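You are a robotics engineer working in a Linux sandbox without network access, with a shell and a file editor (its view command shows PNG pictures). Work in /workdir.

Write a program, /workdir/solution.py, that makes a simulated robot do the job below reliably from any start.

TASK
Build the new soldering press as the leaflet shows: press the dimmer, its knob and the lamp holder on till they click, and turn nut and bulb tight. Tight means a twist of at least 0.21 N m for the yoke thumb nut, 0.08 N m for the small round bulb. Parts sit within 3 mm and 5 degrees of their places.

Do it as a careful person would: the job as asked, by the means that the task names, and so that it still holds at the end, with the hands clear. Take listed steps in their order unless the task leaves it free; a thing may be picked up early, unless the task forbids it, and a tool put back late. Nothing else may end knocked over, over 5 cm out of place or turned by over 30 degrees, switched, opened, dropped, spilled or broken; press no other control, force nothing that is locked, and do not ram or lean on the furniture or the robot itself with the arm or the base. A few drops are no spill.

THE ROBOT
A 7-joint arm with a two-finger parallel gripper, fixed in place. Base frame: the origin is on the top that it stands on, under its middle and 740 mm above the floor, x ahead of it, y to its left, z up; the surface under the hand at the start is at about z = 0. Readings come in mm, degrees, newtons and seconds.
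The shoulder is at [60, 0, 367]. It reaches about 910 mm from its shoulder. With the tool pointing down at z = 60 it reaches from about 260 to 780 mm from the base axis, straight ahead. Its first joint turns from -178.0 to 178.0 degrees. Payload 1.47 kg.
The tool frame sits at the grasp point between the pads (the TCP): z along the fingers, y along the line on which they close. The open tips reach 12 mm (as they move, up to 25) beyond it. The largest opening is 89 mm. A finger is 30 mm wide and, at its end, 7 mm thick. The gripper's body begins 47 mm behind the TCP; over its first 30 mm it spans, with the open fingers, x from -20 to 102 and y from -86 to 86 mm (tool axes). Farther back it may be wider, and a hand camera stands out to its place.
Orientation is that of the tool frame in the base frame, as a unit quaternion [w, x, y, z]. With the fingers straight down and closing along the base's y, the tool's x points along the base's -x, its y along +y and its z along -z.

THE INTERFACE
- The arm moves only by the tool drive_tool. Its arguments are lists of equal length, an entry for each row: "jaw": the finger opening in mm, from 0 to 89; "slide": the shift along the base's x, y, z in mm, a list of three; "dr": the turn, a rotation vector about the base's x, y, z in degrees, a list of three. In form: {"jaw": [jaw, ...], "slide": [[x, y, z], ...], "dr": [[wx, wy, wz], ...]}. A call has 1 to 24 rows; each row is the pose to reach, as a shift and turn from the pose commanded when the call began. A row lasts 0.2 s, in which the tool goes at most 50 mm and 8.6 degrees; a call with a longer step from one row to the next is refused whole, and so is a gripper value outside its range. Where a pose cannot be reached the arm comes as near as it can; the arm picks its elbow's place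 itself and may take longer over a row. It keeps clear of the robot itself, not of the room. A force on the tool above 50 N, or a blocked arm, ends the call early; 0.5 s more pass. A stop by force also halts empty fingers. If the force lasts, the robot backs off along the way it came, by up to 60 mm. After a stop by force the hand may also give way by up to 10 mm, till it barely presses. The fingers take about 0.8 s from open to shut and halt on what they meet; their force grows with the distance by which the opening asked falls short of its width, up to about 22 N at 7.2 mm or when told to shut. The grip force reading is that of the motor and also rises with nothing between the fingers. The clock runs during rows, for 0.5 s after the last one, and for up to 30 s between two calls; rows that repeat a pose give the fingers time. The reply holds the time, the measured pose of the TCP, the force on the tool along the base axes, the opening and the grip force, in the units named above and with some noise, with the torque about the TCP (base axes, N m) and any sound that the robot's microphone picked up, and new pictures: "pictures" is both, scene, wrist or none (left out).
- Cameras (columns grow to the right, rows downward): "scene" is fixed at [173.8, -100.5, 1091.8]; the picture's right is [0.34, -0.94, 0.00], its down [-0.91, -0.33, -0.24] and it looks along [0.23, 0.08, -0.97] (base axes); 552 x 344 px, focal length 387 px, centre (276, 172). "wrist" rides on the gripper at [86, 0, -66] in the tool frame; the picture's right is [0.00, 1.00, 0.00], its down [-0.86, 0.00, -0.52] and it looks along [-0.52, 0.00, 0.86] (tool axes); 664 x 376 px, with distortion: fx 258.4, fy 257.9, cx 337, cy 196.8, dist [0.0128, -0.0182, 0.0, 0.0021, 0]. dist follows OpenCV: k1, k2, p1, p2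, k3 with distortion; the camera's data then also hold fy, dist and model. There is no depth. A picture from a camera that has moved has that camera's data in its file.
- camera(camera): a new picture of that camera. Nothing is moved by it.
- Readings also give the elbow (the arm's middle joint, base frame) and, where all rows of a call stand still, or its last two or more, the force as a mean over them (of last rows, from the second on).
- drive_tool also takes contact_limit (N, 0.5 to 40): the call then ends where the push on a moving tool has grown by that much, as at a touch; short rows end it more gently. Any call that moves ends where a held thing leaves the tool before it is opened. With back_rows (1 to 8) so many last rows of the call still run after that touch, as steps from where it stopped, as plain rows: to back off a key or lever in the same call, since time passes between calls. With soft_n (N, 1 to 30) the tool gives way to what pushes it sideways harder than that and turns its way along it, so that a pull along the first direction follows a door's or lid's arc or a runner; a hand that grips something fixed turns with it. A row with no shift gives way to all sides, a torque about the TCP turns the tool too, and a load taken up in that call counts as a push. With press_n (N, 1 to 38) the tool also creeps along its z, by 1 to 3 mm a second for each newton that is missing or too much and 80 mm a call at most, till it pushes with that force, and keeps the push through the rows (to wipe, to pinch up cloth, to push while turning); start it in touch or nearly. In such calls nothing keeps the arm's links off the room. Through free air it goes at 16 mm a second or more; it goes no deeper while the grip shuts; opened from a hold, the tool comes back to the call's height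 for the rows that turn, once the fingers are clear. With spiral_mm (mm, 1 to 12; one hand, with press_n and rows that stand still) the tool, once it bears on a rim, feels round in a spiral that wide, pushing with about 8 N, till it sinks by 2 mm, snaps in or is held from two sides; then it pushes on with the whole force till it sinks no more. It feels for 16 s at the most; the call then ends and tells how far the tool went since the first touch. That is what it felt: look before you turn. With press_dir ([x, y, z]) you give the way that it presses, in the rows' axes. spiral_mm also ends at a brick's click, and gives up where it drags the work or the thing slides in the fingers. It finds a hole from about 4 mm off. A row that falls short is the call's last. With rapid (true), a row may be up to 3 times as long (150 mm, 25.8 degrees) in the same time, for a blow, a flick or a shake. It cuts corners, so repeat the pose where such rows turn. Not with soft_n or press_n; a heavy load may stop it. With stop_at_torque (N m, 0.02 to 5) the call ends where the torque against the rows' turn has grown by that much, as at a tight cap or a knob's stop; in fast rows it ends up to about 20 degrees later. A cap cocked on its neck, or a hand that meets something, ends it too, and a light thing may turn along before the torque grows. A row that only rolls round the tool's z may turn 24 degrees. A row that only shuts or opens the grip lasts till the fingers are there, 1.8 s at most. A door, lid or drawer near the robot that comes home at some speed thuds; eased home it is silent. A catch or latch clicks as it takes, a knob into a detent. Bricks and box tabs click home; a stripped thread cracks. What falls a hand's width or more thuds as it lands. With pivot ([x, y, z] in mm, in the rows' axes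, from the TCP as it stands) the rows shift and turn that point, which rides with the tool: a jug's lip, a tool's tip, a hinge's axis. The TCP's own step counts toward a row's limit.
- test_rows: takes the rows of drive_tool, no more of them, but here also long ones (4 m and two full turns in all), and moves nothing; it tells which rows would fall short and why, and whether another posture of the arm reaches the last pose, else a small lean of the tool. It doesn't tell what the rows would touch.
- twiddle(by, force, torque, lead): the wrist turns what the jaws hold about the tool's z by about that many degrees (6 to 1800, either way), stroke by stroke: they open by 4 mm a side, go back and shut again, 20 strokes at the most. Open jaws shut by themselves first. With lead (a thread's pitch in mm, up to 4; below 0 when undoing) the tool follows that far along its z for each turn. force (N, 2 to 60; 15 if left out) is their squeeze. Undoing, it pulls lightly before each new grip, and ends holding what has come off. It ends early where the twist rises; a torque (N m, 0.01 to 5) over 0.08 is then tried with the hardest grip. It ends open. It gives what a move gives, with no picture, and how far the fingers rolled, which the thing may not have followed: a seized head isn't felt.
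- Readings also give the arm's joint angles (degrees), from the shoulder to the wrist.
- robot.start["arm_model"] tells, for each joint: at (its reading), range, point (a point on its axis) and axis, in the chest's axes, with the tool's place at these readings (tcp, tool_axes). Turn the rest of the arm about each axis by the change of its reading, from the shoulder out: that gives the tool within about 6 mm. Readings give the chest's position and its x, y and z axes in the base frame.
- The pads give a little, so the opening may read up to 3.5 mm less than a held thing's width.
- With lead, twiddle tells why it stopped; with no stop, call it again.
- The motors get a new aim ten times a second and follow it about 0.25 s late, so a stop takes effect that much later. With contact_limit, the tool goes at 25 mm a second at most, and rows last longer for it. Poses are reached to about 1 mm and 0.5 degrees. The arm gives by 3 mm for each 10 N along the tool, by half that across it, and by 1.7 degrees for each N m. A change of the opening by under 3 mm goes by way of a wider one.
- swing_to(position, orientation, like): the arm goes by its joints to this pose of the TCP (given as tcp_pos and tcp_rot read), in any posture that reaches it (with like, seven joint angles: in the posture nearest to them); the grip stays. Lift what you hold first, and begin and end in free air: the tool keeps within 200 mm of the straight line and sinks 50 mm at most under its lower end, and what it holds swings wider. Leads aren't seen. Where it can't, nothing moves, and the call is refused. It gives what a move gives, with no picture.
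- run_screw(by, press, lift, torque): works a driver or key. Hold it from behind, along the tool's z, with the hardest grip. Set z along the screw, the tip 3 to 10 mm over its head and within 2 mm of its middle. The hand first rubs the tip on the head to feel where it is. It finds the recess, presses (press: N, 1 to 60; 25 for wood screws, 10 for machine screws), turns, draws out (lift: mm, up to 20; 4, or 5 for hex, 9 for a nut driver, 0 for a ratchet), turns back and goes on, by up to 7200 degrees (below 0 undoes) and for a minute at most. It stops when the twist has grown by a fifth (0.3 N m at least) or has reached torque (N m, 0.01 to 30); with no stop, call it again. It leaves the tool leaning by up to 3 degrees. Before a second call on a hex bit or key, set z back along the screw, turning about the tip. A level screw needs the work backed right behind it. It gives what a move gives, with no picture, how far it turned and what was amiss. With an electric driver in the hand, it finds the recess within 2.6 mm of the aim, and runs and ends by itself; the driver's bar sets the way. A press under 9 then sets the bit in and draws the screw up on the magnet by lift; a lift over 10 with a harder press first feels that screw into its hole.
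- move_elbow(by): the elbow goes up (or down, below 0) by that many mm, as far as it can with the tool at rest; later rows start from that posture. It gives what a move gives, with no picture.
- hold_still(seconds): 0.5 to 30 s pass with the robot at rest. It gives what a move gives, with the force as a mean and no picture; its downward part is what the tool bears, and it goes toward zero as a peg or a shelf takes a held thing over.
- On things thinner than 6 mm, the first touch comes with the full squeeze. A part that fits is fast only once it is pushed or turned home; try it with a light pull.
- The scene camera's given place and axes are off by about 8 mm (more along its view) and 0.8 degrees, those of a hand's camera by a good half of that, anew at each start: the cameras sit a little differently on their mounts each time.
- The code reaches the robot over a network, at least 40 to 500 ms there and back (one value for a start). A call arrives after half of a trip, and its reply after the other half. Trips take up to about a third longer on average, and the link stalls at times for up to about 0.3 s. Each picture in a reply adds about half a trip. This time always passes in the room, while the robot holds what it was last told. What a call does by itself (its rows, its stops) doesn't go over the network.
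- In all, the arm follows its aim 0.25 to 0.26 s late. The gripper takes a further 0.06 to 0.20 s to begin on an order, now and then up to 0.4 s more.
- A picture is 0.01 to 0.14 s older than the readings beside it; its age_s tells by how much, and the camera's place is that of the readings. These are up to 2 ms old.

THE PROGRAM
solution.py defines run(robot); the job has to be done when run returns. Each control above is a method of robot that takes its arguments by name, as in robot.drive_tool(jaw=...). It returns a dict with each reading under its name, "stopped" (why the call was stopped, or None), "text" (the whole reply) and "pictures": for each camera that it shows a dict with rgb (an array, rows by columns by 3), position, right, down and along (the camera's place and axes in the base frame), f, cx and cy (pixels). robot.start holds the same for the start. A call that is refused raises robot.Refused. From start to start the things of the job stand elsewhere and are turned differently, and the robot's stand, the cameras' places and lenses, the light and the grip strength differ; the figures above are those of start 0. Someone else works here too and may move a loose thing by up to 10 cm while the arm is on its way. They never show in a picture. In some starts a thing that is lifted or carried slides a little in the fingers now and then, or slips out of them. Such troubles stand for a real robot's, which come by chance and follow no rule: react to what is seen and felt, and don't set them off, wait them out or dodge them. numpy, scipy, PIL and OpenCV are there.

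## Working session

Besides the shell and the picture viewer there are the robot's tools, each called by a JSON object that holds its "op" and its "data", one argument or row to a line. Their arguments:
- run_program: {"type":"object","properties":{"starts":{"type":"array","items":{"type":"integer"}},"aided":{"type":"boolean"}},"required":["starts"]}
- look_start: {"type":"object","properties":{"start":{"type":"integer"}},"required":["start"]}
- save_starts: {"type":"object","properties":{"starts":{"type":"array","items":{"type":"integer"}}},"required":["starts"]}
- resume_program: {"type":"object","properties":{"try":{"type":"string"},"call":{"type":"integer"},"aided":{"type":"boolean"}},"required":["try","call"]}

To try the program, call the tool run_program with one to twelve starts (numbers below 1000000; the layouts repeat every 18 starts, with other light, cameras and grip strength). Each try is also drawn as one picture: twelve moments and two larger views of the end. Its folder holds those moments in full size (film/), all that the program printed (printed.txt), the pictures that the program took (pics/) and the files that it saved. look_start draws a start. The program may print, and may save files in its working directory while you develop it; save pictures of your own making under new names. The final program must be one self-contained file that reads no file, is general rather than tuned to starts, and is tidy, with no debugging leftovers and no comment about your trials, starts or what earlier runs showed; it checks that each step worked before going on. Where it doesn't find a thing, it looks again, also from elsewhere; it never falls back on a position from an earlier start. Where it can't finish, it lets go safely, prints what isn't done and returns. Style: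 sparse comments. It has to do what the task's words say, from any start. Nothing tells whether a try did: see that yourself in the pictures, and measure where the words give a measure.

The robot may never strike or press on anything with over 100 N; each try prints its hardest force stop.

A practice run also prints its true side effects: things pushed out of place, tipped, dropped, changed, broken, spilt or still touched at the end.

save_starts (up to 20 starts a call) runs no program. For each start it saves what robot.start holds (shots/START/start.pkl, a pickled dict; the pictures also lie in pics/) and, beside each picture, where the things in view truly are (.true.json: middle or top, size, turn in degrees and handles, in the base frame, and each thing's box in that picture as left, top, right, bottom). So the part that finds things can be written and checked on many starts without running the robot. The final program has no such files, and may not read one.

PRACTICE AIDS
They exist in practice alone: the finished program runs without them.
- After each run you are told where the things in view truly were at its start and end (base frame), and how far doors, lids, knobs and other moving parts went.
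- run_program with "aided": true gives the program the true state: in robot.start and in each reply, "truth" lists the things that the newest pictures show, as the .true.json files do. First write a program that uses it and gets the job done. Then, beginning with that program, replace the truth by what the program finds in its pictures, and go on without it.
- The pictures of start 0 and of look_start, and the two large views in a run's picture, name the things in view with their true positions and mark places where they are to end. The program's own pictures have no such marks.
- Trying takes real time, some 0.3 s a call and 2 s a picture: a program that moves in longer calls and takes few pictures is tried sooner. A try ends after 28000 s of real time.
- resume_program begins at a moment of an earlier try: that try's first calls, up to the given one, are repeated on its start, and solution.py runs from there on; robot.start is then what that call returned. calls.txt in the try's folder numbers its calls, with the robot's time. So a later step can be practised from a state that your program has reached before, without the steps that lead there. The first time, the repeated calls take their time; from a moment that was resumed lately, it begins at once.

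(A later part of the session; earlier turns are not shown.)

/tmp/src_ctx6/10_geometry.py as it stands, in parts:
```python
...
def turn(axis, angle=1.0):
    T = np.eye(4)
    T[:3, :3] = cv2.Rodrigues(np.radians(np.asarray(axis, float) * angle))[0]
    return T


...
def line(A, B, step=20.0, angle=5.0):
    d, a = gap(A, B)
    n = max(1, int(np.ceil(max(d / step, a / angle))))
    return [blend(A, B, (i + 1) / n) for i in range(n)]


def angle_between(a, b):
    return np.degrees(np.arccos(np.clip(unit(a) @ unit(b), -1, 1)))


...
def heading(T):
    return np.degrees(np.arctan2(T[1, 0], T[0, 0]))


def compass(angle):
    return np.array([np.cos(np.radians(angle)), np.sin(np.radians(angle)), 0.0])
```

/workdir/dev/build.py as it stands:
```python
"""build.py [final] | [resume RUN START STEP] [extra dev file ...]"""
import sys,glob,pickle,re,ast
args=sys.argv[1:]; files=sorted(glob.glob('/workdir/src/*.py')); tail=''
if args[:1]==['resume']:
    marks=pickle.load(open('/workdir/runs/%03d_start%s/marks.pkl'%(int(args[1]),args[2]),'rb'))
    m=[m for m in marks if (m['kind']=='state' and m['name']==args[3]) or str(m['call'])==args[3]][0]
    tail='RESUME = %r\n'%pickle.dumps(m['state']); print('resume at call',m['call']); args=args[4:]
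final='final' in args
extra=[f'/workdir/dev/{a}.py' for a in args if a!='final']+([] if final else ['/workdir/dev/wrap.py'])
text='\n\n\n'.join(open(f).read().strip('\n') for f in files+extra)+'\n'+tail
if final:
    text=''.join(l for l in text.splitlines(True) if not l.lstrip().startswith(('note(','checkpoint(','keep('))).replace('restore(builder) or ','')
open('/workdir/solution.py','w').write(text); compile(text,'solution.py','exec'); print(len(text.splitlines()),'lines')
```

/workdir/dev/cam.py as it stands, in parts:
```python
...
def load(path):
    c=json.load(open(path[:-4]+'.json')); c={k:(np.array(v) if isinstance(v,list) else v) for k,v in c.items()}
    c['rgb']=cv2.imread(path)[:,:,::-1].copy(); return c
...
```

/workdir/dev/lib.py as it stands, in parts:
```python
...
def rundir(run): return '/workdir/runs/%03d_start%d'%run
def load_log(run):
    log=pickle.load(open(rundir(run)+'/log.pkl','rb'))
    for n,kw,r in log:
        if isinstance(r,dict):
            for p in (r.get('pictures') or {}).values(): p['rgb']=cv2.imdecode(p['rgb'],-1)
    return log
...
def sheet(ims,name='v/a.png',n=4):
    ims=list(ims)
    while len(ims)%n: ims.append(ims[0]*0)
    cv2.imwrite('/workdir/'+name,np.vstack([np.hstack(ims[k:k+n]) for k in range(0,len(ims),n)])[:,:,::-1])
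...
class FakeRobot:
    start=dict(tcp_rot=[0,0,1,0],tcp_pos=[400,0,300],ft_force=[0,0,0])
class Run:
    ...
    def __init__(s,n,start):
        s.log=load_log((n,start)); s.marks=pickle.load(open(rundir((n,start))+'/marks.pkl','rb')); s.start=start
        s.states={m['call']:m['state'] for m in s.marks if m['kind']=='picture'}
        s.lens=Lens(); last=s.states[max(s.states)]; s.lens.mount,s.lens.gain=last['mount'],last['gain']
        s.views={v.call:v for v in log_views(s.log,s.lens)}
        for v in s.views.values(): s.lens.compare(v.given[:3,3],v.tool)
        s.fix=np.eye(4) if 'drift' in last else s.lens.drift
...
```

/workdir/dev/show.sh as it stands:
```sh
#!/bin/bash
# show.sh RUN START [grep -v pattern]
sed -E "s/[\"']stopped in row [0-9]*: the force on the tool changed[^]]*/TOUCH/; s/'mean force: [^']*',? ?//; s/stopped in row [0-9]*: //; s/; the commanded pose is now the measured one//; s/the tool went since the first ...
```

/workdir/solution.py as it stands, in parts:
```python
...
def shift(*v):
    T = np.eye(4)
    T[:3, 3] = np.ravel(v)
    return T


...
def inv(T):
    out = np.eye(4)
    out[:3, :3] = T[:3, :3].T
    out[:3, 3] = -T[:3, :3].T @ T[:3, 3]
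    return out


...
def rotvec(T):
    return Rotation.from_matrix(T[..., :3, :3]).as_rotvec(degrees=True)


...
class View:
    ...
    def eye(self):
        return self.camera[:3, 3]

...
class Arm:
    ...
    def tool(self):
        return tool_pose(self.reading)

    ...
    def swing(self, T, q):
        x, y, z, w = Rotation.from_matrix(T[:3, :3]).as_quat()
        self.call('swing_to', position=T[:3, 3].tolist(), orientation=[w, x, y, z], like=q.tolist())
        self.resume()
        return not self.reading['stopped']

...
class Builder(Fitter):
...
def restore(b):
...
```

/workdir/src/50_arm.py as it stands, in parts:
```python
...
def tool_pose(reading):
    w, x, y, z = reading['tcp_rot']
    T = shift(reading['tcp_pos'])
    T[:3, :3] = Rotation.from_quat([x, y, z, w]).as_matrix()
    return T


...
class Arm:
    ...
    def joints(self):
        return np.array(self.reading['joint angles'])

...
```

```bash
cd /workdir && for s in 12 0 3 7 14; do echo START $s; bash dev/show.sh 21 $s 'refit\|in hand\|held\|close \|before' 150 | awk '/===== dimmer/{f=1} /===== bulb/{f=0} f' | head -48; done
```

```text
START 12
120/195s ===== dimmer
129/206s plan dimmer slant 0 hold 2.1 take 0.2 ahead 0.8  [0.0 0.0 34.1]
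138/219s closed 54.2 54 27.9 [-0.2 0.1 0.0]
148/234s HEARD snap in drive_tool
148/234s   at [0.5 -0.3 -0.9] F [1.7 -1.1 -3.5] touch
149/236s press 3 [-0.5 -0.8 3.4] snaps 1 pops 0
156/245s seated? dimmer score 0.82 support 0.58 n 373 [-0.0 -0.5 -0.6] tilt 0.5
156/245s ===== knob
163/256s plan knob slant 0 hold 2.6 take 0.5 ahead 0.7  [0.0 0.0 32.5]
174/271s closed 21.6 22 28.3 [0.0 0.1 -0.3]
182/284s HEARD snap in drive_tool
182/284s   at [0.1 0.2 0.7] F [0.7 0.0 -2.0] touch
183/286s HEARD pop in drive_tool
183/286s press 3 [-2.0 1.3 4.0] snaps 2 pops 1
189/293s seated? knob score 0.72 support 0.59 n 180 [0.3 0.6 0.8] tilt 0.7
189/293s press again knob slant 0
196/302s closed 22.0 22 27.4 [-0.5 0.1 0.2]
197/304s press 3 [-1.5 0.3 3.3] snaps 2 pops 1
198/306s press 5 [-2.1 0.4 5.0] snaps 2 pops 1
199/309s press 7 [-1.8 1.6 7.3] snaps 2 pops 1
200/311s press 9 [-1.4 0.1 8.6] snaps 2 pops 1
201/313s press 12 [-3.0 0.2 11.9] snaps 2 pops 1
203/316s press again dimmer slant 0
211/327s closed 54.2 54 27.4 [0.0 0.2 0.1]
212/329s HEARD snap in drive_tool
212/329s press 3 [-1.1 0.2 3.3] snaps 3 pops 1
214/332s ===== holder
221/342s plan holder slant 0 hold 1.0 take 0.0 ahead 0.1  [0.0 0.0 47.1]
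232/357s closed 36.3 36 28.3 [0.3 0.1 0.2]
243/372s   at [-0.3 0.6 1.6] F [0.7 0.4 1.5] touch
244/374s press 3 [-0.0 0.0 2.6] snaps 3 pops 1
245/376s HEARD snap in drive_tool
245/376s press 5 [-0.2 -0.8 3.9] snaps 4 pops 1
251/383s seated? holder score 0.69 support 0.61 n 302 [0.2 0.3 0.6] tilt 0.5
START 0
107/143s ===== dimmer
116/156s plan dimmer slant 10 hold 1.6 take 0.4 ahead 1.5  [0.0 4.7 36.5]
125/168s closed 30.0 30 22.3 [-0.1 -0.1 -0.1]
133/183s   at [0.0 -0.4 0.7] F [0.3 -0.2 2.0] touch
134/185s HEARD snap in drive_tool
134/185s press 3 [-0.6 0.0 1.9] snaps 1 pops 0
141/192s seated? dimmer score 0.94 support 0.65 n 344 [-0.2 0.5 -0.5] tilt 1.0
141/192s ===== knob
150/213s plan knob slant 0 hold 1.6 take 1.0 ahead 2.1  [0.0 0.0 29.5]
159/234s closed 21.6 22 22.0 [0.1 0.1 -0.1]
167/249s HEARD snap in drive_tool
167/249s   at [-0.7 0.3 0.4] F [-1.2 2.0 -2.3] touch
168/251s press 3 [-1.8 0.8 3.6] snaps 2 pops 0
175/258s seated? knob score 0.81 support 0.63 n 180 [-0.6 0.2 0.5] tilt 0.2
175/258s ===== holder
181/264s plan holder slant 0 hold 1.0 take 0.0 ahead 0.2  [0.0 0.0 47.1]
189/275s closed 36.1 36 22.0 [0.1 0.0 0.3]
197/284s   at [0.2 0.4 10.4] F [0.1 0.4 -0.7] touch
199/288s   at [-0.2 -0.5 2.7] F [-0.2 0.9 1.5] touch
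201/290s HEARD snap in drive_tool
201/290s   at [-0.2 0.0 1.4] F [2.0 -1.2 -2.4] touch
202/292s press 3 [-2.3 2.2 3.9] snaps 3 pops 0
209/300s seated? holder score 0.80 support 0.68 n 302 [-0.4 0.2 1.3] tilt 0.8
START 3
140/201s ===== dimmer
148/211s plan dimmer slant 0 hold 2.1 take 0.2 ahead 0.7  [0.0 0.0 36.9]
155/221s closed 30.0 30 28.2 [0.2 0.0 -0.1]
174/244s HEARD snap in drive_tool
174/244s   at [-0.2 1.1 -1.6] F [1.2 0.8 -1.6] touch
175/246s press 3 [-0.7 3.1 2.9] snaps 1 pops 0
182/255s seated? dimmer score 0.91 support 0.70 n 357 [-0.2 0.5 -0.8] tilt 0.8
182/255s ===== knob
191/270s plan knob slant 0 hold 1.6 take 1.0 ahead 1.1  [0.0 0.0 29.5]
203/286s closed 21.7 22 27.6 [0.3 -0.0 -0.0]
222/309s HEARD snap, pop in drive_tool
222/309s   at [0.4 0.1 1.1] F [-0.2 0.1 1.8] touch
223/311s press 3 [-0.8 -0.2 2.6] snaps 2 pops 1
230/319s seated? knob score 0.83 support 0.64 n 181 [0.3 0.4 0.5] tilt 0.1
230/319s press again knob slant 0
238/329s closed 22.0 22 27.9 [-0.6 0.4 0.4]
239/331s press 3 [-1.4 0.7 3.4] snaps 2 pops 1
240/333s press 5 [-2.1 0.8 5.0] snaps 2 pops 1
241/335s press 7 [-1.2 1.4 6.9] snaps 2 pops 1
242/338s press 9 [-2.3 0.8 9.3] snaps 2 pops 1
243/340s press 12 [-3.2 0.1 12.4] snaps 2 pops 1
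245/343s press again dimmer slant 0
251/351s HEARD snap in drive_tool
251/351s closed 30.0 30 28.4 [-0.5 -0.6 0.5]
252/353s press 3 [-1.5 -0.5 3.4] snaps 3 pops 1
254/356s ===== holder
263/367s plan holder slant 40 hold 1.8 take 2.5 ahead 1.5  [0.0 15.2 44.6]
273/384s closed 34.8 36 28.2 [0.2 0.0 -0.1]
288/403s   at [0.6 0.5 1.9] F [-1.0 -0.1 0.1] touch
289/405s press 3 [-0.6 0.2 2.4] snaps 3 pops 1
290/407s HEARD snap in drive_tool
290/407s press 5 [-1.2 0.6 4.0] snaps 4 pops 1
296/413s seated? holder score 0.82 support 0.66 n 291 [0.2 0.4 0.9] tilt 0.2
START 7
109/183s ===== dimmer
116/192s plan dimmer slant 0 hold 2.1 take 0.2 ahead 0.6  [0.0 0.0 34.1]
123/206s closed 54.1 54 24.7 [-0.1 -0.2 -0.1]
135/226s   at [0.3 -0.7 0.7] F [1.2 0.5 0.6] touch
136/228s HEARD snap in drive_tool
136/228s press 3 [-0.6 -1.4 2.0] snaps 1 pops 0
144/239s seated? dimmer score 0.84 support 0.62 n 356 [-0.4 0.1 -0.8] tilt 0.5
144/239s ===== knob
152/253s plan knob slant 0 hold 1.6 take 1.0 ahead 1.0  [0.0 0.0 29.5]
161/267s closed 21.7 22 25.1 [-0.0 0.1 -0.1]
173/286s   at [-0.4 0.1 12.4] F [-0.8 -1.7 1.1] touch
175/291s HEARD snap in drive_tool
175/291s   at [0.4 0.5 1.3] F [1.2 -0.6 -1.3] touch
176/293s HEARD pop in drive_tool
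176/293s press 3 [-1.9 -3.1 3.4] snaps 2 pops 1
182/300s seated? knob score 0.73 support 0.54 n 186 [-0.1 -0.0 0.9] tilt 0.8
182/300s press again knob slant 0
192/316s closed 21.6 22 24.8 [-0.1 0.0 0.8]
193/318s press 3 [-1.1 -1.1 3.1] snaps 2 pops 1
194/320s press 5 [-2.1 -1.6 4.8] snaps 2 pops 1
195/322s press 7 [-1.9 -2.1 6.9] snaps 2 pops 1
196/324s press 9 [-2.7 -2.8 9.1] snaps 2 pops 1
197/327s press 12 [-4.1 -2.5 12.1] snaps 2 pops 1
199/331s press again dimmer slant 0
206/340s HEARD snap in drive_tool
206/340s closed 29.9 30 25.0 [0.1 -0.5 0.3]
207/342s press 3 [1.2 -0.8 3.0] snaps 3 pops 1
209/346s ===== holder
219/369s plan holder slant 0 hold 1.0 take 0.0 ahead 0.2  [0.0 0.0 47.1]
231/386s closed 35.6 36 25.0 [0.0 0.0 0.1]
240/400s HEARD snap in drive_tool
240/400s   at [0.1 0.4 0.9] F [3.4 1.9 -2.2] touch
241/403s press 3 [0.2 0.5 3.5] snaps 4 pops 1
248/411s seated? holder score 0.80 support 0.70 n 301 [0.5 0.5 1.1] tilt 0.6
START 14
152/222s ===== dimmer
159/230s plan dimmer slant 0 hold 2.1 take 0.2 ahead 0.8  [0.0 0.0 34.1]
166/241s closed 53.8 54 27.7 [0.1 0.2 0.2]
185/261s   at [0.0 -0.6 5.4] F [-0.4 0.1 0.4] touch
187/264s   at [0.0 0.5 5.9] F [-0.5 -1.1 0.3] touch
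189/267s   at [-0.3 0.1 5.2] F [-0.8 -0.5 -0.6] touch
191/270s   at [0.2 0.4 5.8] F [0.6 0.2 0.7] touch
193/273s   at [1.9 -0.0 6.0] F [-0.8 0.3 -0.2] touch
195/276s   at [-0.4 0.1 5.4] F [-0.1 -1.0 0.3] touch
197/279s   at [0.3 0.1 5.8] F [-0.1 0.3 0.2] touch
199/282s   at [-1.2 0.1 5.7] F [-0.3 -0.8 -0.1] touch
201/285s   at [1.0 -0.2 6.2] F [0.9 -0.5 0.2] touch
203/288s   at [-0.9 -1.0 4.9] F [1.5 0.7 -1.7] touch
205/291s   at [1.5 0.9 6.3] F [-0.3 0.8 0.3] touch
207/294s   at [-1.4 0.4 5.8] F [0.2 -0.5 0.4] touch
209/297s   at [0.1 -0.9 4.9] F [-0.1 0.6 -0.9] touch
211/300s   at [-0.3 1.3 6.4] F [-0.4 -0.2 0.0] touch
219/310s   at [0.1 0.2 5.5] F [-0.7 0.9 -0.4] touch
221/313s   at [-1.0 0.1 4.4] F [0.2 0.1 0.2] touch
223/316s   at [-0.1 0.0 5.0] F [0.7 0.3 -0.3] touch
225/319s   at [1.4 -0.6 5.9] F [-0.4 -0.9 -0.2] touch
227/322s   at [2.3 0.9 5.9] F [0.4 0.1 1.1] touch
229/324s   at [1.4 0.2 5.8] F [0.2 -0.1 0.0] touch
231/328s   at [-0.7 -1.5 5.3] F [0.7 1.3 0.2] touch
233/331s   at [0.0 -0.8 4.9] F [-0.1 0.5 -0.5] touch
235/333s   at [1.0 1.1 6.0] F [0.0 -0.1 0.0] touch
237/336s   at [0.6 1.3 5.8] F [0.3 0.1 -0.2] touch
239/339s   at [-1.8 0.2 5.6] F [0.2 -1.1 0.4] touch
241/342s   at [-1.4 0.5 5.5] F [0.7 -0.9 0.0] touch
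243/345s   at [-0.5 1.2 5.8] F [0.3 0.5 0.8] touch
245/349s HEARD snap in drive_tool
245/349s   at [-1.0 -0.6 -0.9] F [5.3 -0.4 -5.2] touch
246/351s press 3 [0.1 0.8 3.6] snaps 1 pops 0
253/360s seated? dimmer score 0.82 support 0.60 n 359 [0.4 -0.2 -0.7] tilt 1.3
253/360s ===== knob
261/372s plan knob slant 0 hold 2.6 take 0.5 ahead 0.6  [0.0 0.0 32.5]
272/386s closed 22.1 22 27.3 [0.1 0.1 0.1]
281/404s   at [0.0 0.6 3.1] F [0.4 0.7 -0.4] touch
283/407s HEARD snap in drive_tool
283/407s   at [-0.2 0.9 0.2] F [1.5 0.3 -0.8] touch
284/409s press 3 [-0.7 0.8 3.8] snaps 2 pops 0
291/417s seated? knob score 0.80 support 0.57 n 180 [-0.1 0.5 0.7] tilt 0.9
291/417s ===== holder
310/443s found holder 0.89
316/452s plan holder slant 70 hold 3.7 take 2.1 ahead 4.9  [0.0 -22.2 34.6]
327/471s closed 35.5 36 27.1 [0.2 0.0 0.1]
holder: the holder cannot be seated with this grasp
337/484s ===== holder
```

```bash
cd /workdir && cat > dev/t17.py <<'E'
exec(open('/workdir/dev/lib.py').read())
D=[];Q=[];C=[]
for s in (0,3,7,10,12,14):
    L=pickle.load(open(rundir((21,s))+'/log.pkl','rb'))
    for i in range(1,len(L)):
        n,kw,r=L[i]; p=L[i-1][2]
        if n!='drive_tool' or not isinstance(r,dict) or not isinstance(p,dict) or 'tcp_pos' not in p or r['stopped']: continue
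        d=np.subtract(r['tcp_pos'],p['tcp_pos']); c=np.array(kw['slide'][-1])
        if 0.05<np.linalg.norm(c)<2.5 and np.linalg.norm(kw['dr'][-1])<0.3 and max(np.linalg.norm(r['ft_force']),np.linalg.norm(p['ft_force']))<1.6 and 'press_n' not in kw:
            a=np.arctan2(r['tcp_pos'][1],r['tcp_pos'][0]-60); R=turn(Z,-np.degrees(a))[:3,:3]
            D.append(np.r_[d,R@d,c,R@c]); Q.append(np.subtract(r['joint angles'],p['joint angles']))
D=np.array(D); print(len(D))
def plot(x,y,t):
    im=np.full((400,400,3),255,np.uint8)
    for k in range(-2,3): cv2.line(im,(200+80*k,0),(200+80*k,400),(200,200,200)); cv2.line(im,(0,200+80*k),(400,200+80*k),(200,200,200))
    for a,b in zip(x+np.random.uniform(-.05,.05,len(x)),y+np.random.uniform(-.05,.05,len(x))): cv2.circle(im,(int(200+80*a),int(200-80*b)),2,(0,0,200),-1)
    cv2.putText(im,t,(5,15),0,.5,(0,0,0)); return im
sheet([plot(D[:,0],D[:,1],'dx dy'),plot(D[:,3],D[:,4],'rad tan'),plot(D[:,3],D[:,5],'rad z'),plot(D[:,9],D[:,3],'cmd rad, rad'),plot(D[:,10],D[:,4],'cmd tan, tan'),plot(D[:,11],D[:,5],'cmd z, z')],n=3)
E
python dev/t17.py
```

```text
634
```

View /workdir/v/a.png

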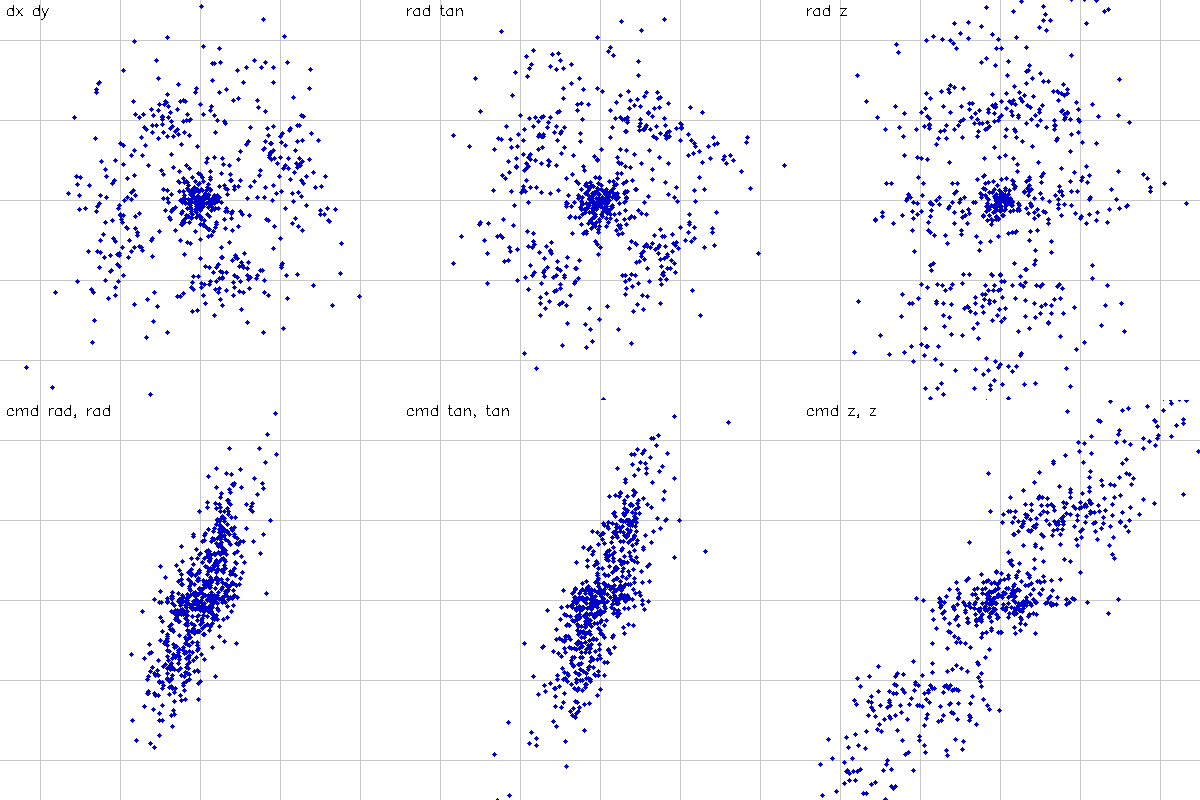

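```bash
cd /workdir && cat > dev/t17.py <<'E'
exec(open('/workdir/dev/lib.py').read())
def plot(x,y,t,k=80):
    im=np.full((400,400,3),255,np.uint8)
    for j in range(-2,3): cv2.line(im,(200+80*j,0),(200+80*j,400),(200,200,200)); cv2.line(im,(0,200+80*j),(400,200+80*j),(200,200,200))
    for a,b in zip(x+np.random.uniform(-.05,.05,len(x)),y+np.random.uniform(-.05,.05,len(x))): cv2.circle(im,(int(200+k*a),int(200-k*b)),2,(0,0,200),-1)
    cv2.putText(im,t,(5,15),0,.5,(0,0,0)); return im
ims=[]
for s in (0,3,7,10,12,14):
    L=pickle.load(open(rundir((21,s))+'/log.pkl','rb')); D=[]
    st=[m for m in pickle.load(open(rundir((21,s))+'/marks.pkl','rb')) if m['kind']=='state'][0]['state']
    B=st['things']['base'][1]
    for i in range(1,len(L)):
        n,kw,r=L[i]; p=L[i-1][2]
        if n!='drive_tool' or not isinstance(r,dict) or not isinstance(p,dict) or 'tcp_pos' not in p or r['stopped']: continue
        d=np.subtract(r['tcp_pos'],p['tcp_pos']); c=np.array(kw['slide'][-1])
        if 0.05<np.linalg.norm(c)<2.5 and np.linalg.norm(kw['dr'][-1])<0.3 and max(np.linalg.norm(r['ft_force']),np.linalg.norm(p['ft_force']))<1.6 and 'press_n' not in kw:
            D.append(d)
    D=np.array(D); ims.append(plot(D[:,0],D[:,1],'start %d yaw %.1f'%(s,heading(B))))
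sheet(ims,n=3)
E
python dev/t17.py
```

```text
(no output)
```

View /workdir/v/a.png

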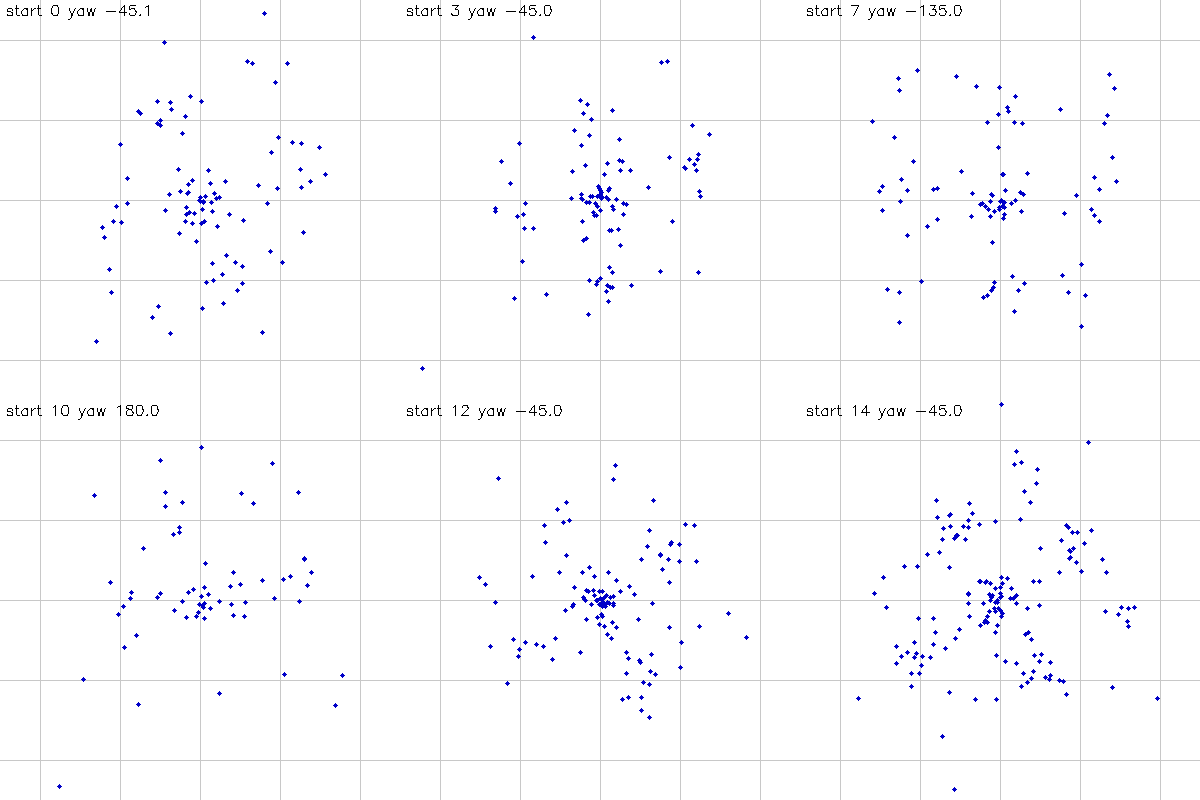

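```bash
cd /workdir && cat > dev/t17.py <<'E'
exec(open('/workdir/dev/lib.py').read())
for s in (0,3,7,10,12,14):
    L=pickle.load(open(rundir((21,s))+'/log.pkl','rb')); D=[]
    for i in range(1,len(L)):
        n,kw,r=L[i]; p=L[i-1][2]
        if n!='drive_tool' or not isinstance(r,dict) or not isinstance(p,dict) or 'tcp_pos' not in p or r['stopped']: continue
        d=np.subtract(r['tcp_pos'],p['tcp_pos']); c=np.array(kw['slide'][-1])
        if 0.05<np.linalg.norm(c)<2.5 and np.linalg.norm(kw['dr'][-1])<0.3 and max(np.linalg.norm(r['ft_force']),np.linalg.norm(p['ft_force']))<1.6 and 'press_n' not in kw:
            if 0.8<np.hypot(*d[:2])<1.45:
                T=tool_pose(r)
                D.append((i,np.degrees(np.arctan2(d[1],d[0]))%90,heading(T)%90,np.degrees(np.arctan2(r['tcp_pos'][1],r['tcp_pos'][0]-60))%90,angle_between(T[:3,2],-Z)))
    print('start',s,L[0][2]['tcp_pos'],heading(tool_pose(L[0][2])),L[0][2]['joint angles'])
    print(' | '.join('%d: %.0f t%.0f r%.0f s%.0f'%d for d in D[:45]))
E
python dev/t17.py
```

```text
start 0 [429.7, -249.9, 350.8] 180.0 [-21.9, -5.4, -11.8, 118.9, -1.2, 66.4, 146.9]
6: 6 t27 r29 s7 | 15: 14 t86 r86 s32 | 27: 55 t87 r71 s63 | 33: 6 t8 r62 s23 | 44: 14 t39 r66 s0 | 45: 9 t39 r66 s0 | 46: 32 t39 r66 s0 | 86: 73 t63 r67 s0 | 87: 39 t62 r67 s0 | 88: 39 t62 r67 s0 | 89: 23 t62 r67 s0 | 91: 6 t62 r67 s0 | 177: 27 t3 r58 s23 | 180: 27 t54 r54 s45 | 196: 0 t75 r75 s0 | 225: 29 t28 r88 s20 | 231: 11 t75 r75 s20 | 262: 11 t79 r75 s0 | 266: 0 t80 r75 s0 | 267: 27 t79 r75 s0 | 268: 24 t80 r75 s0 | 269: 20 t80 r75 s0 | 295: 36 t80 r75 s0 | 296: 32 t80 r75 s0 | 312: 34 t75 r75 s40 | 340: 18 t75 r75 s40 | 342: 56 t75 r75 s40 | 352: 30 t80 r75 s0 | 353: 15 t80 r75 s0 | 361: 23 t80 r75 s0 | 363: 0 t80 r75 s0 | 364: 27 t80 r75 s0 | 366: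 72 t80 r75 s0 | 370: 13 t80 r75 s0 | 371: 4 t80 r75 s0 | 384: 51 t79 r75 s0 | 385: 14 t79 r75 s0 | 390: 18 t79 r75 s0 | 423: 8 t40 r78 s31 | 437: 69 t38 r34 s23 | 473: 17 t45 r74 s40 | 504: 17 t45 r74 s40 | 643: 0 t44 r45 s20
start 3 [216.0, -298.1, 337.7] 180.0 [-67.4, -26.6, 4.4, 140.5, 2.2, 66.1, 115.7]
18: 76 t59 r58 s31 | 49: 4 t60 r61 s0 | 89: 7 t43 r49 s0 | 113: 18 t20 r42 s52 | 124: 5 t47 r47 s0 | 165: 9 t45 r76 s1 | 167: 5 t45 r76 s1 | 168: 0 t45 r76 s1 | 169: 4 t45 r76 s1 | 170: 27 t45 r76 s1 | 171: 11 t45 r76 s1 | 202: 0 t45 r71 s0 | 212: 18 t30 r75 s0 | 215: 80 t30 r75 s0 | 216: 10 t30 r74 s0 | 219: 5 t30 r74 s0 | 220: 67 t30 r74 s0 | 221: 29 t30 r75 s0 | 233: 0 t45 r74 s0 | 237: 18 t45 r74 s0 | 282: 0 t60 r65 s40 | 285: 7 t60 r65 s40 | 286: 72 t60 r65 s40 | 287: 27 t60 r65 s40 | 337: 0 t77 r67 s0 | 338: 10 t77 r67 s0 | 359: 4 t76 r67 s0 | 360: 5 t76 r67 s0 | 374: 6 t76 r67 s0 | 397: 13 t76 r66 s0 | 398: 80 t77 r67 s0 | 400: 60 t76 r66 s0 | 403: 39 t76 r67 s0 | 404: 24 t77 r67 s0 | 405: 24 t76 r67 s0 | 406: 20 t77 r67 s0 | 407: 86 t76 r67 s0 | 423: 42 t75 r65 s40 | 434: 20 t77 r67 s0 | 435: 55 t77 r67 s0 | 437: 20 t77 r66 s0 | 439: 9 t77 r67 s0 | 443: 84 t77 r66 s0 | 484: 11 t0 r67 s0 | 522: 23 t38 r44 s57
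start 7 [432.5, 313.2, 329.3] 180.0 [33.1, 3.2, 7.1, 112.8, -0.4, 64.0, -139.6]
6: 81 t77 r41 s31 | 17: 79 t10 r8 s19 | 23: 66 t27 r31 s22 | 52: 85 t56 r8 s10 | 53: 0 t56 r8 s10 | 54: 81 t56 r8 s10 | 58: 6 t56 r8 s10 | 77: 81 t64 r30 s17 | 87: 17 t70 r35 s0 | 134: 76 t45 r30 s0 | 190: 18 t60 r31 s0 | 205: 76 t45 r30 s0 | 230: 5 t45 r6 s0 | 267: 18 t30 r62 s0 | 268: 14 t30 r62 s0 | 272: 73 t30 r62 s0 | 282: 85 t30 r25 s0 | 283: 84 t30 r25 s0 | 374: 76 t30 r25 s0 | 392: 11 t65 r25 s0 | 393: 10 t65 r24 s0 | 443: 0 t65 r25 s0 | 444: 83 t65 r25 s0 | 451: 54 t65 r25 s0 | 452: 14 t65 r25 s0 | 466: 85 t30 r27 s40 | 467: 11 t30 r27 s40 | 487: 12 t30 r27 s40 | 555: 85 t90 r25 s0 | 593: 51 t60 r25 s0 | 595: 81 t60 r25 s0 | 596: 85 t60 r25 s0 | 622: 83 t60 r25 s0 | 623: 45 t60 r25 s0 | 626: 85 t60 r25 s0 | 628: 8 t60 r25 s0 | 629: 0 t60 r25 s0 | 631: 42 t60 r25 s0
start 10 [272.7, -250.2, 326.5] 180.0 [-55.3, -27.9, 5.1, 143.3, 2.6, 64.6, 128.0]
17: 12 t22 r12 s26 | 35: 9 t10 r20 s26 | 46: 17 t75 r25 s10 | 80: 0 t57 r43 s48 | 98: 27 t2 r72 s0 | 140: 80 t0 r64 s0 | 142: 9 t0 r63 s0 | 143: 15 t0 r64 s0 | 145: 6 t0 r64 s0 | 173: 21 t16 r56 s0 | 174: 34 t15 r56 s0 | 217: 84 t44 r81 s31 | 220: 60 t22 r59 s31 | 226: 0 t12 r12 s31 | 301: 11 t57 r58 s5 | 304: 49 t64 r63 s7 | 349: 21 t50 r85 s24 | 365: 21 t57 r58 s5 | 372: 21 t88 r73 s57 | 378: 18 t54 r75 s53 | 402: 69 t27 r28 s7 | 405: 18 t74 r70 s25 | 408: 17 t11 r10 s9 | 414: 51 t62 r66 s44 | 452: 0 t13 r14 s12 | 480: 9 t26 r3 s17 | 495: 14 t5 r6 s40
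start 12 [359.8, -222.9, 320.2] 180.0 [-53.1, -18.7, 15.1, 136.4, 5.4, 61.8, 138.7]
12: 60 t90 r90 s32 | 15: 69 t82 r82 s31 | 21: 38 t52 r52 s19 | 99: 41 t76 r13 s0 | 109: 27 t44 r74 s1 | 110: 63 t44 r74 s1 | 137: 29 t64 r49 s0 | 188: 24 t78 r70 s40 | 231: 38 t30 r76 s0 | 236: 22 t45 r69 s0 | 242: 56 t45 r69 s0 | 268: 18 t53 r82 s18 | 290: 23 t79 r69 s0 | 291: 39 t79 r69 s0 | 310: 32 t75 r67 s40 | 313: 37 t75 r67 s40 | 324: 18 t79 r69 s0 | 326: 49 t79 r69 s0 | 327: 82 t79 r69 s0 | 329: 72 t79 r69 s0 | 330: 49 t79 r69 s0 | 331: 45 t79 r69 s0 | 332: 51 t79 r69 s0 | 347: 23 t0 r67 s40 | 359: 37 t79 r69 s0 | 387: 0 t79 r69 s0 | 394: 35 t78 r69 s0 | 402: 76 t78 r69 s0 | 406: 29 t78 r69 s0 | 407: 49 t78 r69 s0 | 431: 18 t79 r69 s0 | 436: 34 t79 r69 s0 | 440: 41 t79 r69 s0 | 465: 27 t79 r69 s0 | 477: 27 t79 r69 s0 | 478: 32 t79 r69 s0 | 517: 29 t75 r67 s40 | 530: 35 t79 r69 s0 | 545: 13 t0 r67 s40 | 560: 38 t79 r69 s0 | 562: 31 t79 r69 s0 | 564: 38 t79 r69 s0 | 566: 30 t79 r69 s0 | 609: 27 t79 r69 s0 | 610: 24 t79 r69 s0
start 14 [301.2, -286.2, 340.8] 180.0 [-55.0, -19.0, 4.6, 133.7, 1.7, 65.2, 128.7]
3: 68 t37 r75 s31 | 6: 34 t57 r66 s23 | 12: 34 t82 r82 s31 | 18: 34 t55 r55 s31 | 130: 76 t89 r61 s0 | 175: 25 t45 r69 s0 | 177: 24 t45 r69 s0 | 181: 22 t45 r69 s0 | 182: 30 t45 r69 s0 | 183: 21 t45 r69 s0 | 184: 11 t45 r69 s0 | 217: 31 t45 r69 s0 | 270: 38 t60 r75 s0 | 280: 39 t45 r67 s0 | 339: 73 t31 r32 s19 | 351: 27 t45 r32 s40 | 363: 29 t30 r60 s50 | 364: 22 t30 r60 s50 | 394: 22 t15 r56 s0 | 395: 29 t15 r56 s0 | 397: 35 t15 r56 s0 | 422: 36 t76 r61 s0 | 423: 18 t77 r61 s0 | 440: 4 t15 r60 s40 | 442: 48 t15 r60 s40 | 459: 39 t77 r61 s0 | 460: 34 t77 r61 s0 | 461: 39 t77 r61 s0 | 465: 35 t77 r61 s0 | 466: 15 t77 r61 s0 | 473: 31 t75 r61 s0 | 474: 29 t75 r61 s0 | 499: 39 t15 r60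 s40 | 500: 29 t15 r60 s40 | 512: 18 t76 r61 s0 | 513: 27 t76 r61 s0 | 515: 27 t76 r61 s0 | 530: 0 t15 r60 s40 | 543: 45 t76 r61 s0 | 544: 37 t76 r61 s0 | 571: 41 t76 r61 s0 | 597: 72 t76 r61 s0 | 598: 17 t76 r61 s0 | 599: 34 t76 r61 s0 | 600: 32 t76 r61 s0
```

```bash
cd /workdir && cat > dev/t17.py <<'E'
exec(open('/workdir/dev/lib.py').read())
for s in (0,3,7,10,12,14):
    L=pickle.load(open(rundir((21,s))+'/log.pkl','rb')); P=[];R=[]
    for i in range(1,len(L)):
        n,kw,r=L[i]
        if n!='drive_tool' or not isinstance(r,dict) or r['stopped'] or np.linalg.norm(r['ft_force'])>1.8: continue
        if P and np.linalg.norm(np.subtract(P[-1],r['tcp_pos']))<0.5: continue
        P.append(r['tcp_pos']); R.append(tool_pose(r))
    P=np.array(P)
    # pair periodogram (local) and global
    d=P[:,None]-P[None]; m=(np.linalg.norm(d,axis=2)<6)&np.triu(np.ones(d.shape[:2],bool),1); d=d[m]
    A=np.arange(0,180,1.0); per=np.arange(0.8,1.6,0.005)
    u=np.array([compass(a) for a in A])
    S=np.array([np.cos(2*np.pi*(d@u.T)/p).mean(0) for p in per])
    j,i=np.unravel_index(S[:,:90].argmax(),S[:,:90].shape); j2,i2=np.unravel_index(S[:,90:].argmax(),S[:,90:].shape)
    Sz=np.array([np.cos(2*np.pi*d[:,2]/p).mean() for p in per])
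    print(s,len(P),len(d),'local',A[i],'%.3f %.2f'%(per[j],S[j,i]),A[90+i2],'%.3f %.2f'%(per[j2],S[j2,90+i2]),'z %.3f %.2f'%(per[Sz.argmax()],Sz.max()))
    per=np.arange(0.9,1.4,0.0001); Sz=np.abs(np.exp(2j*np.pi*P[:,2]/per[:,None]).mean(1)); print('   global z %.4f %.2f'%(per[Sz.argmax()],Sz.max()))
E
python dev/t17.py
```

```text
0 329 3987 local 80.0 0.860 0.04 117.0 1.105 0.06 z 1.595 0.06
   global z 1.1747 0.17
3 277 1235 local 89.0 1.090 0.12 98.0 1.095 0.13 z 1.595 0.01
   global z 0.9582 0.13
7 328 2316 local 49.0 0.800 0.06 93.0 1.520 0.06 z 1.400 0.04
   global z 1.1920 0.16
10 208 67 local 48.0 0.840 0.20 136.0 0.800 0.15 z 1.425 0.15
   global z 1.1295 0.19
12 338 5104 local 78.0 1.595 0.01 135.0 0.865 0.03 z 1.040 0.00
   global z 1.0414 0.13
14 411 5663 local 35.0 1.350 0.09 118.0 1.150 0.13 z 1.120 0.05
   global z 1.0652 0.16
```

```bash
cd /workdir && cat > dev/t17.py <<'E'
exec(open('/workdir/dev/lib.py').read())
np.set_printoptions(precision=2,suppress=True,linewidth=200,floatmode='fixed',sign=' ')
for s,a,rng in ((3,10,(396,409)),(12,32,(321,333)),(12,32,(400,408)),(14,30,(173,185))):
    L=pickle.load(open(rundir((21,s))+'/log.pkl','rb')); R=turn(Z,-a)[:3,:3]
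    c=np.zeros(3); p0=np.array(L[rng[0]][2]['tcp_pos']); print('start',s)
    for i in range(rng[0]+1,rng[1]):
        n,kw,r=L[i]
        if 'tcp_pos' not in r: continue
        if n=='drive_tool': c=c+kw['slide'][-1]
        print(i,n[:5],len(kw.get('jaw',[])),'cmd',R@c,'got',R@(r['tcp_pos']-p0),r['joint angles'],r['tcp_rot'],(r['stopped'] or '')[:20])
E
python dev/t17.py
```

```text
start 3
397 drive 1 cmd [ 0.30 -0.08  0.41] got [ 0.04 -0.92 -0.20] [-23.6, 29.7, 0.0, 116.7, 0.0, 33.6, -10.1] [0.0, 0.993, -0.118, 0.0] 
398 drive 1 cmd [ 0.57  0.30  1.51] got [ 0.43  0.13  0.80] [-23.5, 29.5, 0.0, 116.8, 0.0, 33.6, -10.0] [0.0, 0.993, -0.117, 0.0] 
399 drive 1 cmd [ 0.66  0.16  0.62] got [ 1.05  0.22 -0.60] [-23.4, 29.8, 0.0, 116.6, 0.0, 33.6, -9.9] [0.0, 0.993, -0.117, 0.0] 
400 drive 1 cmd [ 0.43 -0.03  2.63] got [ 0.16 -0.84  1.80] [-23.6, 29.5, 0.0, 116.7, 0.0, 33.8, -10.1] [0.0, 0.993, -0.118, 0.001] 
401 drive 1 cmd [ 0.65  0.31  1.48] got [ 0.14 -0.94  0.30] [-23.5, 29.6, 0.0, 116.7, 0.0, 33.7, -10.1] [0.0, 0.993, -0.118, 0.0] 
402 drive 1 cmd [ 0.88  0.70  2.99] got [ 1.22  0.60  2.00] [-23.4, 29.4, 0.0, 116.7, 0.0, 33.8, -9.9] [0.0, 0.993, -0.117, 0.0] 
403 drive 1 cmd [ 0.56  0.32  1.15] got [ 0.10 -0.02  0.30] [-23.5, 29.6, 0.0, 116.8, 0.0, 33.6, -10.0] [0.0, 0.993, -0.118, 0.0] 
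404 drive 1 cmd [ 0.81  0.25  2.00] got [ 1.27  0.28  1.70] [-23.4, 29.5, 0.0, 116.6, 0.0, 33.8, -9.9] [0.0, 0.993, -0.117, 0.0] 
405 drive 1 cmd [ 0.47  0.02 -0.09] got [ 0.31  0.05 -0.70] [-23.5, 29.7, 0.0, 116.8, 0.0, 33.5, -10.0] [0.0, 0.993, -0.118, 0.0] 
406 drive 1 cmd [ 0.61 -0.08  2.22] got [ 1.47  0.25  1.80] [-23.4, 29.5, 0.0, 116.6, 0.0, 33.8, -9.9] [0.0, 0.993, -0.117, 0.001] 
407 drive 1 cmd [ 0.18 -0.28  0.83] got [ 1.12 -1.11  0.50] [-23.5, 29.8, 0.0, 116.4, 0.0, 33.8, -10.0] [0.0, 0.993, -0.118, 0.0] 
408 drive 3 cmd [ 0.18 -0.28  0.83] got [ 1.24 -1.03  0.60] [-23.5, 29.8, 0.0, 116.4, 0.0, 33.7, -10.0] [0.0, 0.993, -0.118, 0.0] 
start 12
322 drive 10 cmd [  0.26   0.84 -45.05] got [  0.30   2.17 -45.80] [-22.0, 23.5, 0.8, 127.3, -0.1, 29.3, -10.0] [-0.003, 0.995, -0.098, -0.002] 
323 drive 1 cmd [  0.37   0.60 -44.36] got [  0.54   2.37 -44.60] [-22.0, 23.4, 0.8, 127.4, -0.1, 29.4, -10.0] [-0.003, 0.995, -0.098, -0.001] 
324 drive 1 cmd [  0.36   0.26 -44.36] got [  0.24   1.14 -43.50] [-22.1, 23.3, 0.7, 127.2, 0.0, 29.6, -10.1] [-0.003, 0.995, -0.098, -0.001] 
325 drive 1 cmd [  0.50   0.53 -46.46] got [  0.33   1.09 -46.00] [-22.1, 23.7, 0.7, 127.2, 0.0, 29.3, -10.1] [-0.003, 0.995, -0.098, -0.001] 
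326 drive 1 cmd [  0.60   0.83 -44.57] got [  1.21   1.37 -44.80] [-22.0, 23.6, 0.7, 127.1, 0.0, 29.5, -10.0] [-0.003, 0.995, -0.098, -0.001] 
327 drive 1 cmd [  0.26   0.99 -44.62] got [  0.13   2.28 -45.10] [-22.0, 23.4, 0.7, 127.4, 0.0, 29.4, -10.0] [-0.003, 0.995, -0.098, -0.001] 
328 drive 1 cmd [  0.46   0.69 -43.22] got [  0.57   2.24 -43.80] [-22.0, 23.2, 0.7, 127.4, 0.0, 29.5, -10.0] [-0.003, 0.995, -0.098, -0.001] 
329 drive 1 cmd [  0.43   0.42 -44.78] got [  1.18   1.51 -45.10] [-22.0, 23.6, 0.7, 127.1, 0.0, 29.5, -10.0] [-0.003, 0.995, -0.098, -0.002] 
330 drive 1 cmd [  0.10   0.51 -44.03] got [  0.30   1.23 -44.10] [-22.1, 23.4, 0.7, 127.2, 0.0, 29.6, -10.1] [-0.003, 0.995, -0.098, -0.001] 
331 drive 1 cmd [  0.22   0.74 -45.83] got [  0.07   2.19 -45.90] [-22.0, 23.5, 0.7, 127.4, 0.0, 29.3, -10.1] [-0.003, 0.995, -0.098, -0.001] 
332 drive 1 cmd [  0.44   0.49 -43.84] got [  0.50   0.99 -43.40] [-22.1, 23.3, 0.7, 127.2, 0.0, 29.6, -10.1] [-0.003, 0.995, -0.098, -0.001] 
start 12
401 drive 1 cmd [ 0.25 -0.21 -0.30] got [ 0.00  0.00 -0.10] [-20.9, 23.1, -0.3, 128.0, 0.2, 28.4, -9.6] [0.001, 0.995, -0.102, 0.003] 
402 drive 1 cmd [ 0.50 -0.41 -0.01] got [ 0.86 -0.89 -0.30] [-20.9, 23.4, -0.3, 127.7, 0.2, 28.6, -9.6] [0.001, 0.995, -0.102, 0.003] 
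403 drive 1 cmd [ 0.32 -0.18 -0.51] got [ 0.86 -0.89 -0.20] [-20.9, 23.3, -0.3, 127.7, 0.2, 28.6, -9.6] [0.001, 0.995, -0.102, 0.003] 
404 drive 1 cmd [ 0.15  0.06  0.38] got [ 0.84 -0.17  0.30] [-20.8, 23.2, -0.3, 127.9, 0.1, 28.6, -9.5] [0.001, 0.995, -0.102, 0.003] 
405 drive 1 cmd [-0.02 -0.06  0.03] got [ 0.85 -0.53  0.40] [-20.9, 23.2, -0.3, 127.8, 0.2, 28.6, -9.5] [0.001, 0.995, -0.102, 0.003] 
406 drive 1 cmd [-0.20 -0.00  0.73] got [-0.18 -0.48  1.30] [-21.0, 23.0, -0.3, 128.0, 0.2, 28.6, -9.6] [0.001, 0.995, -0.103, 0.003] 
407 drive 1 cmd [ 0.15  0.03 -1.13] got [ 0.70 -0.20 -1.00] [-20.9, 23.4, -0.3, 127.8, 0.2, 28.4, -9.5] [0.001, 0.995, -0.102, 0.002] 
start 14
174 drive 1 cmd [-0.25 -0.28 -0.15] got [ 0.09 -0.05  0.00] [-19.7, 16.2, -0.9, 152.0, 0.0, 12.0, 24.8] [0.002, 0.923, -0.386, -0.001] 
175 drive 1 cmd [-0.54 -0.53  0.20] got [-1.34  0.08 -0.20] [-19.8, 16.2, -0.9, 152.1, 0.0, 11.9, 24.6] [0.002, 0.923, -0.386, -0.002] 
176 drive 1 cmd [-0.09 -0.87 -0.25] got [ 0.08 -0.86 -0.30] [-19.8, 16.3, -0.9, 151.8, 0.0, 12.0, 24.7] [0.002, 0.923, -0.386, -0.001] 
177 drive 1 cmd [-0.38 -0.72  0.90] got [-1.12 -0.74  0.60] [-19.9, 16.0, -0.9, 152.0, 0.0, 12.1, 24.5] [0.002, 0.923, -0.386, -0.001] 
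178 drive 1 cmd [-0.06 -0.63  0.40] got [-0.90 -0.75  0.60] [-19.9, 16.1, -1.0, 152.0, 0.0, 12.1, 24.5] [0.002, 0.923, -0.386, -0.001] 
179 drive 1 cmd [ 0.14 -0.53  1.05] got [-0.98 -0.70  0.60] [-19.9, 16.1, -1.0, 152.0, 0.0, 12.1, 24.5] [0.002, 0.923, -0.386, -0.001] 
180 drive 1 cmd [ 0.38 -0.45  0.05] got [-0.98 -0.70  0.60] [-19.9, 16.1, -1.0, 152.0, 0.0, 12.1, 24.5] [0.002, 0.923, -0.386, -0.001] 
181 drive 1 cmd [ 0.63 -0.38  0.05] got [ 0.08 -0.86 -0.80] [-19.8, 16.4, -1.0, 151.8, 0.0, 12.0, 24.7] [0.002, 0.923, -0.386, -0.001] 
182 drive 1 cmd [ 0.34 -0.22 -0.10] got [-1.31 -0.86 -0.90] [-20.0, 16.3, -0.9, 152.0, 0.1, 11.9, 24.5] [0.002, 0.923, -0.386, -0.002] 
183 drive 1 cmd [ 0.77 -0.10  1.85] got [ 0.07 -1.08  1.30] [-19.7, 16.0, -1.0, 151.9, 0.0, 12.2, 24.7] [0.002, 0.923, -0.386, -0.001] 
184 drive 1 cmd [ 0.49  0.17  0.40] got [-0.90 -0.75 -1.20] [-19.9, 16.4, -0.9, 151.9, 0.1, 11.8, 24.5] [0.002, 0.923, -0.386, -0.002] 
```

```bash
cd /workdir && cp solution.py v/solution_021.py && cat > dev/exp4.py <<'E'
def run(robot):
    b = Builder(robot); restore(b); T0 = b.tool.copy(); cmd = [np.eye(4)]
    rec = []
    def to(D, n=1, tag='', v=0, **kw):
        A, B = cmd[0], D
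        robot.drive_tool(jaw=[89] * n, slide=[(B[:3, 3] - A[:3, 3]).tolist()] * n, dr=[rotvec(B @ inv(A)).tolist()] * n, **kw)
        cmd[0] = D; r = robot.log[-1][2]; T = tool_pose(r)
        rec.append((tag, v, T[:3, 3] - T0[:3, 3], rotvec(T @ inv(T0)), r['joint angles']))
    for v in list(np.arange(0, 3.01, .15)) + list(np.arange(3, -.01, -.15)): to(shift(v * X), tag='x', v=v)
    for v in list(np.arange(0, 2.01, .2)) + list(np.arange(2, -.01, -.2)): to(shift(v * Z), tag='z', v=v)
    for v in list(np.arange(0, 2.01, .1)) + list(np.arange(2, -.01, -.2)): to(turn(Y, v), tag='tilt', v=v)
    for v in np.arange(0, 2.41, .2):
        to(shift(v * X + 10.3 * Y + 7.1 * X)); to(shift(v * X), 2, tag='far', v=v)
    for v in np.arange(0, 2.41, .2): to(shift(v * X), tag='xlim', v=v, contact_limit=5)
    to(np.eye(4))
    for v in np.arange(0, 60.1, 4): to(turn(Z, v), tag='roll', v=v)
    for v in (40, 20, 0): to(turn(Z, v), tag='roll', v=v)
    q = np.array(rec[-1][4])
    for v in np.arange(0, 2.41, .2):
        b.swing(shift(v * X) @ T0, q); T = b.tool; rec.append(('swing', v, T[:3, 3] - T0[:3, 3], rotvec(T @ inv(T0)), b.joints))
    _pickle.dump(rec, open('rec.pkl', 'wb'))
E
python dev/build.py exp4
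```

```text
2111 lines
```

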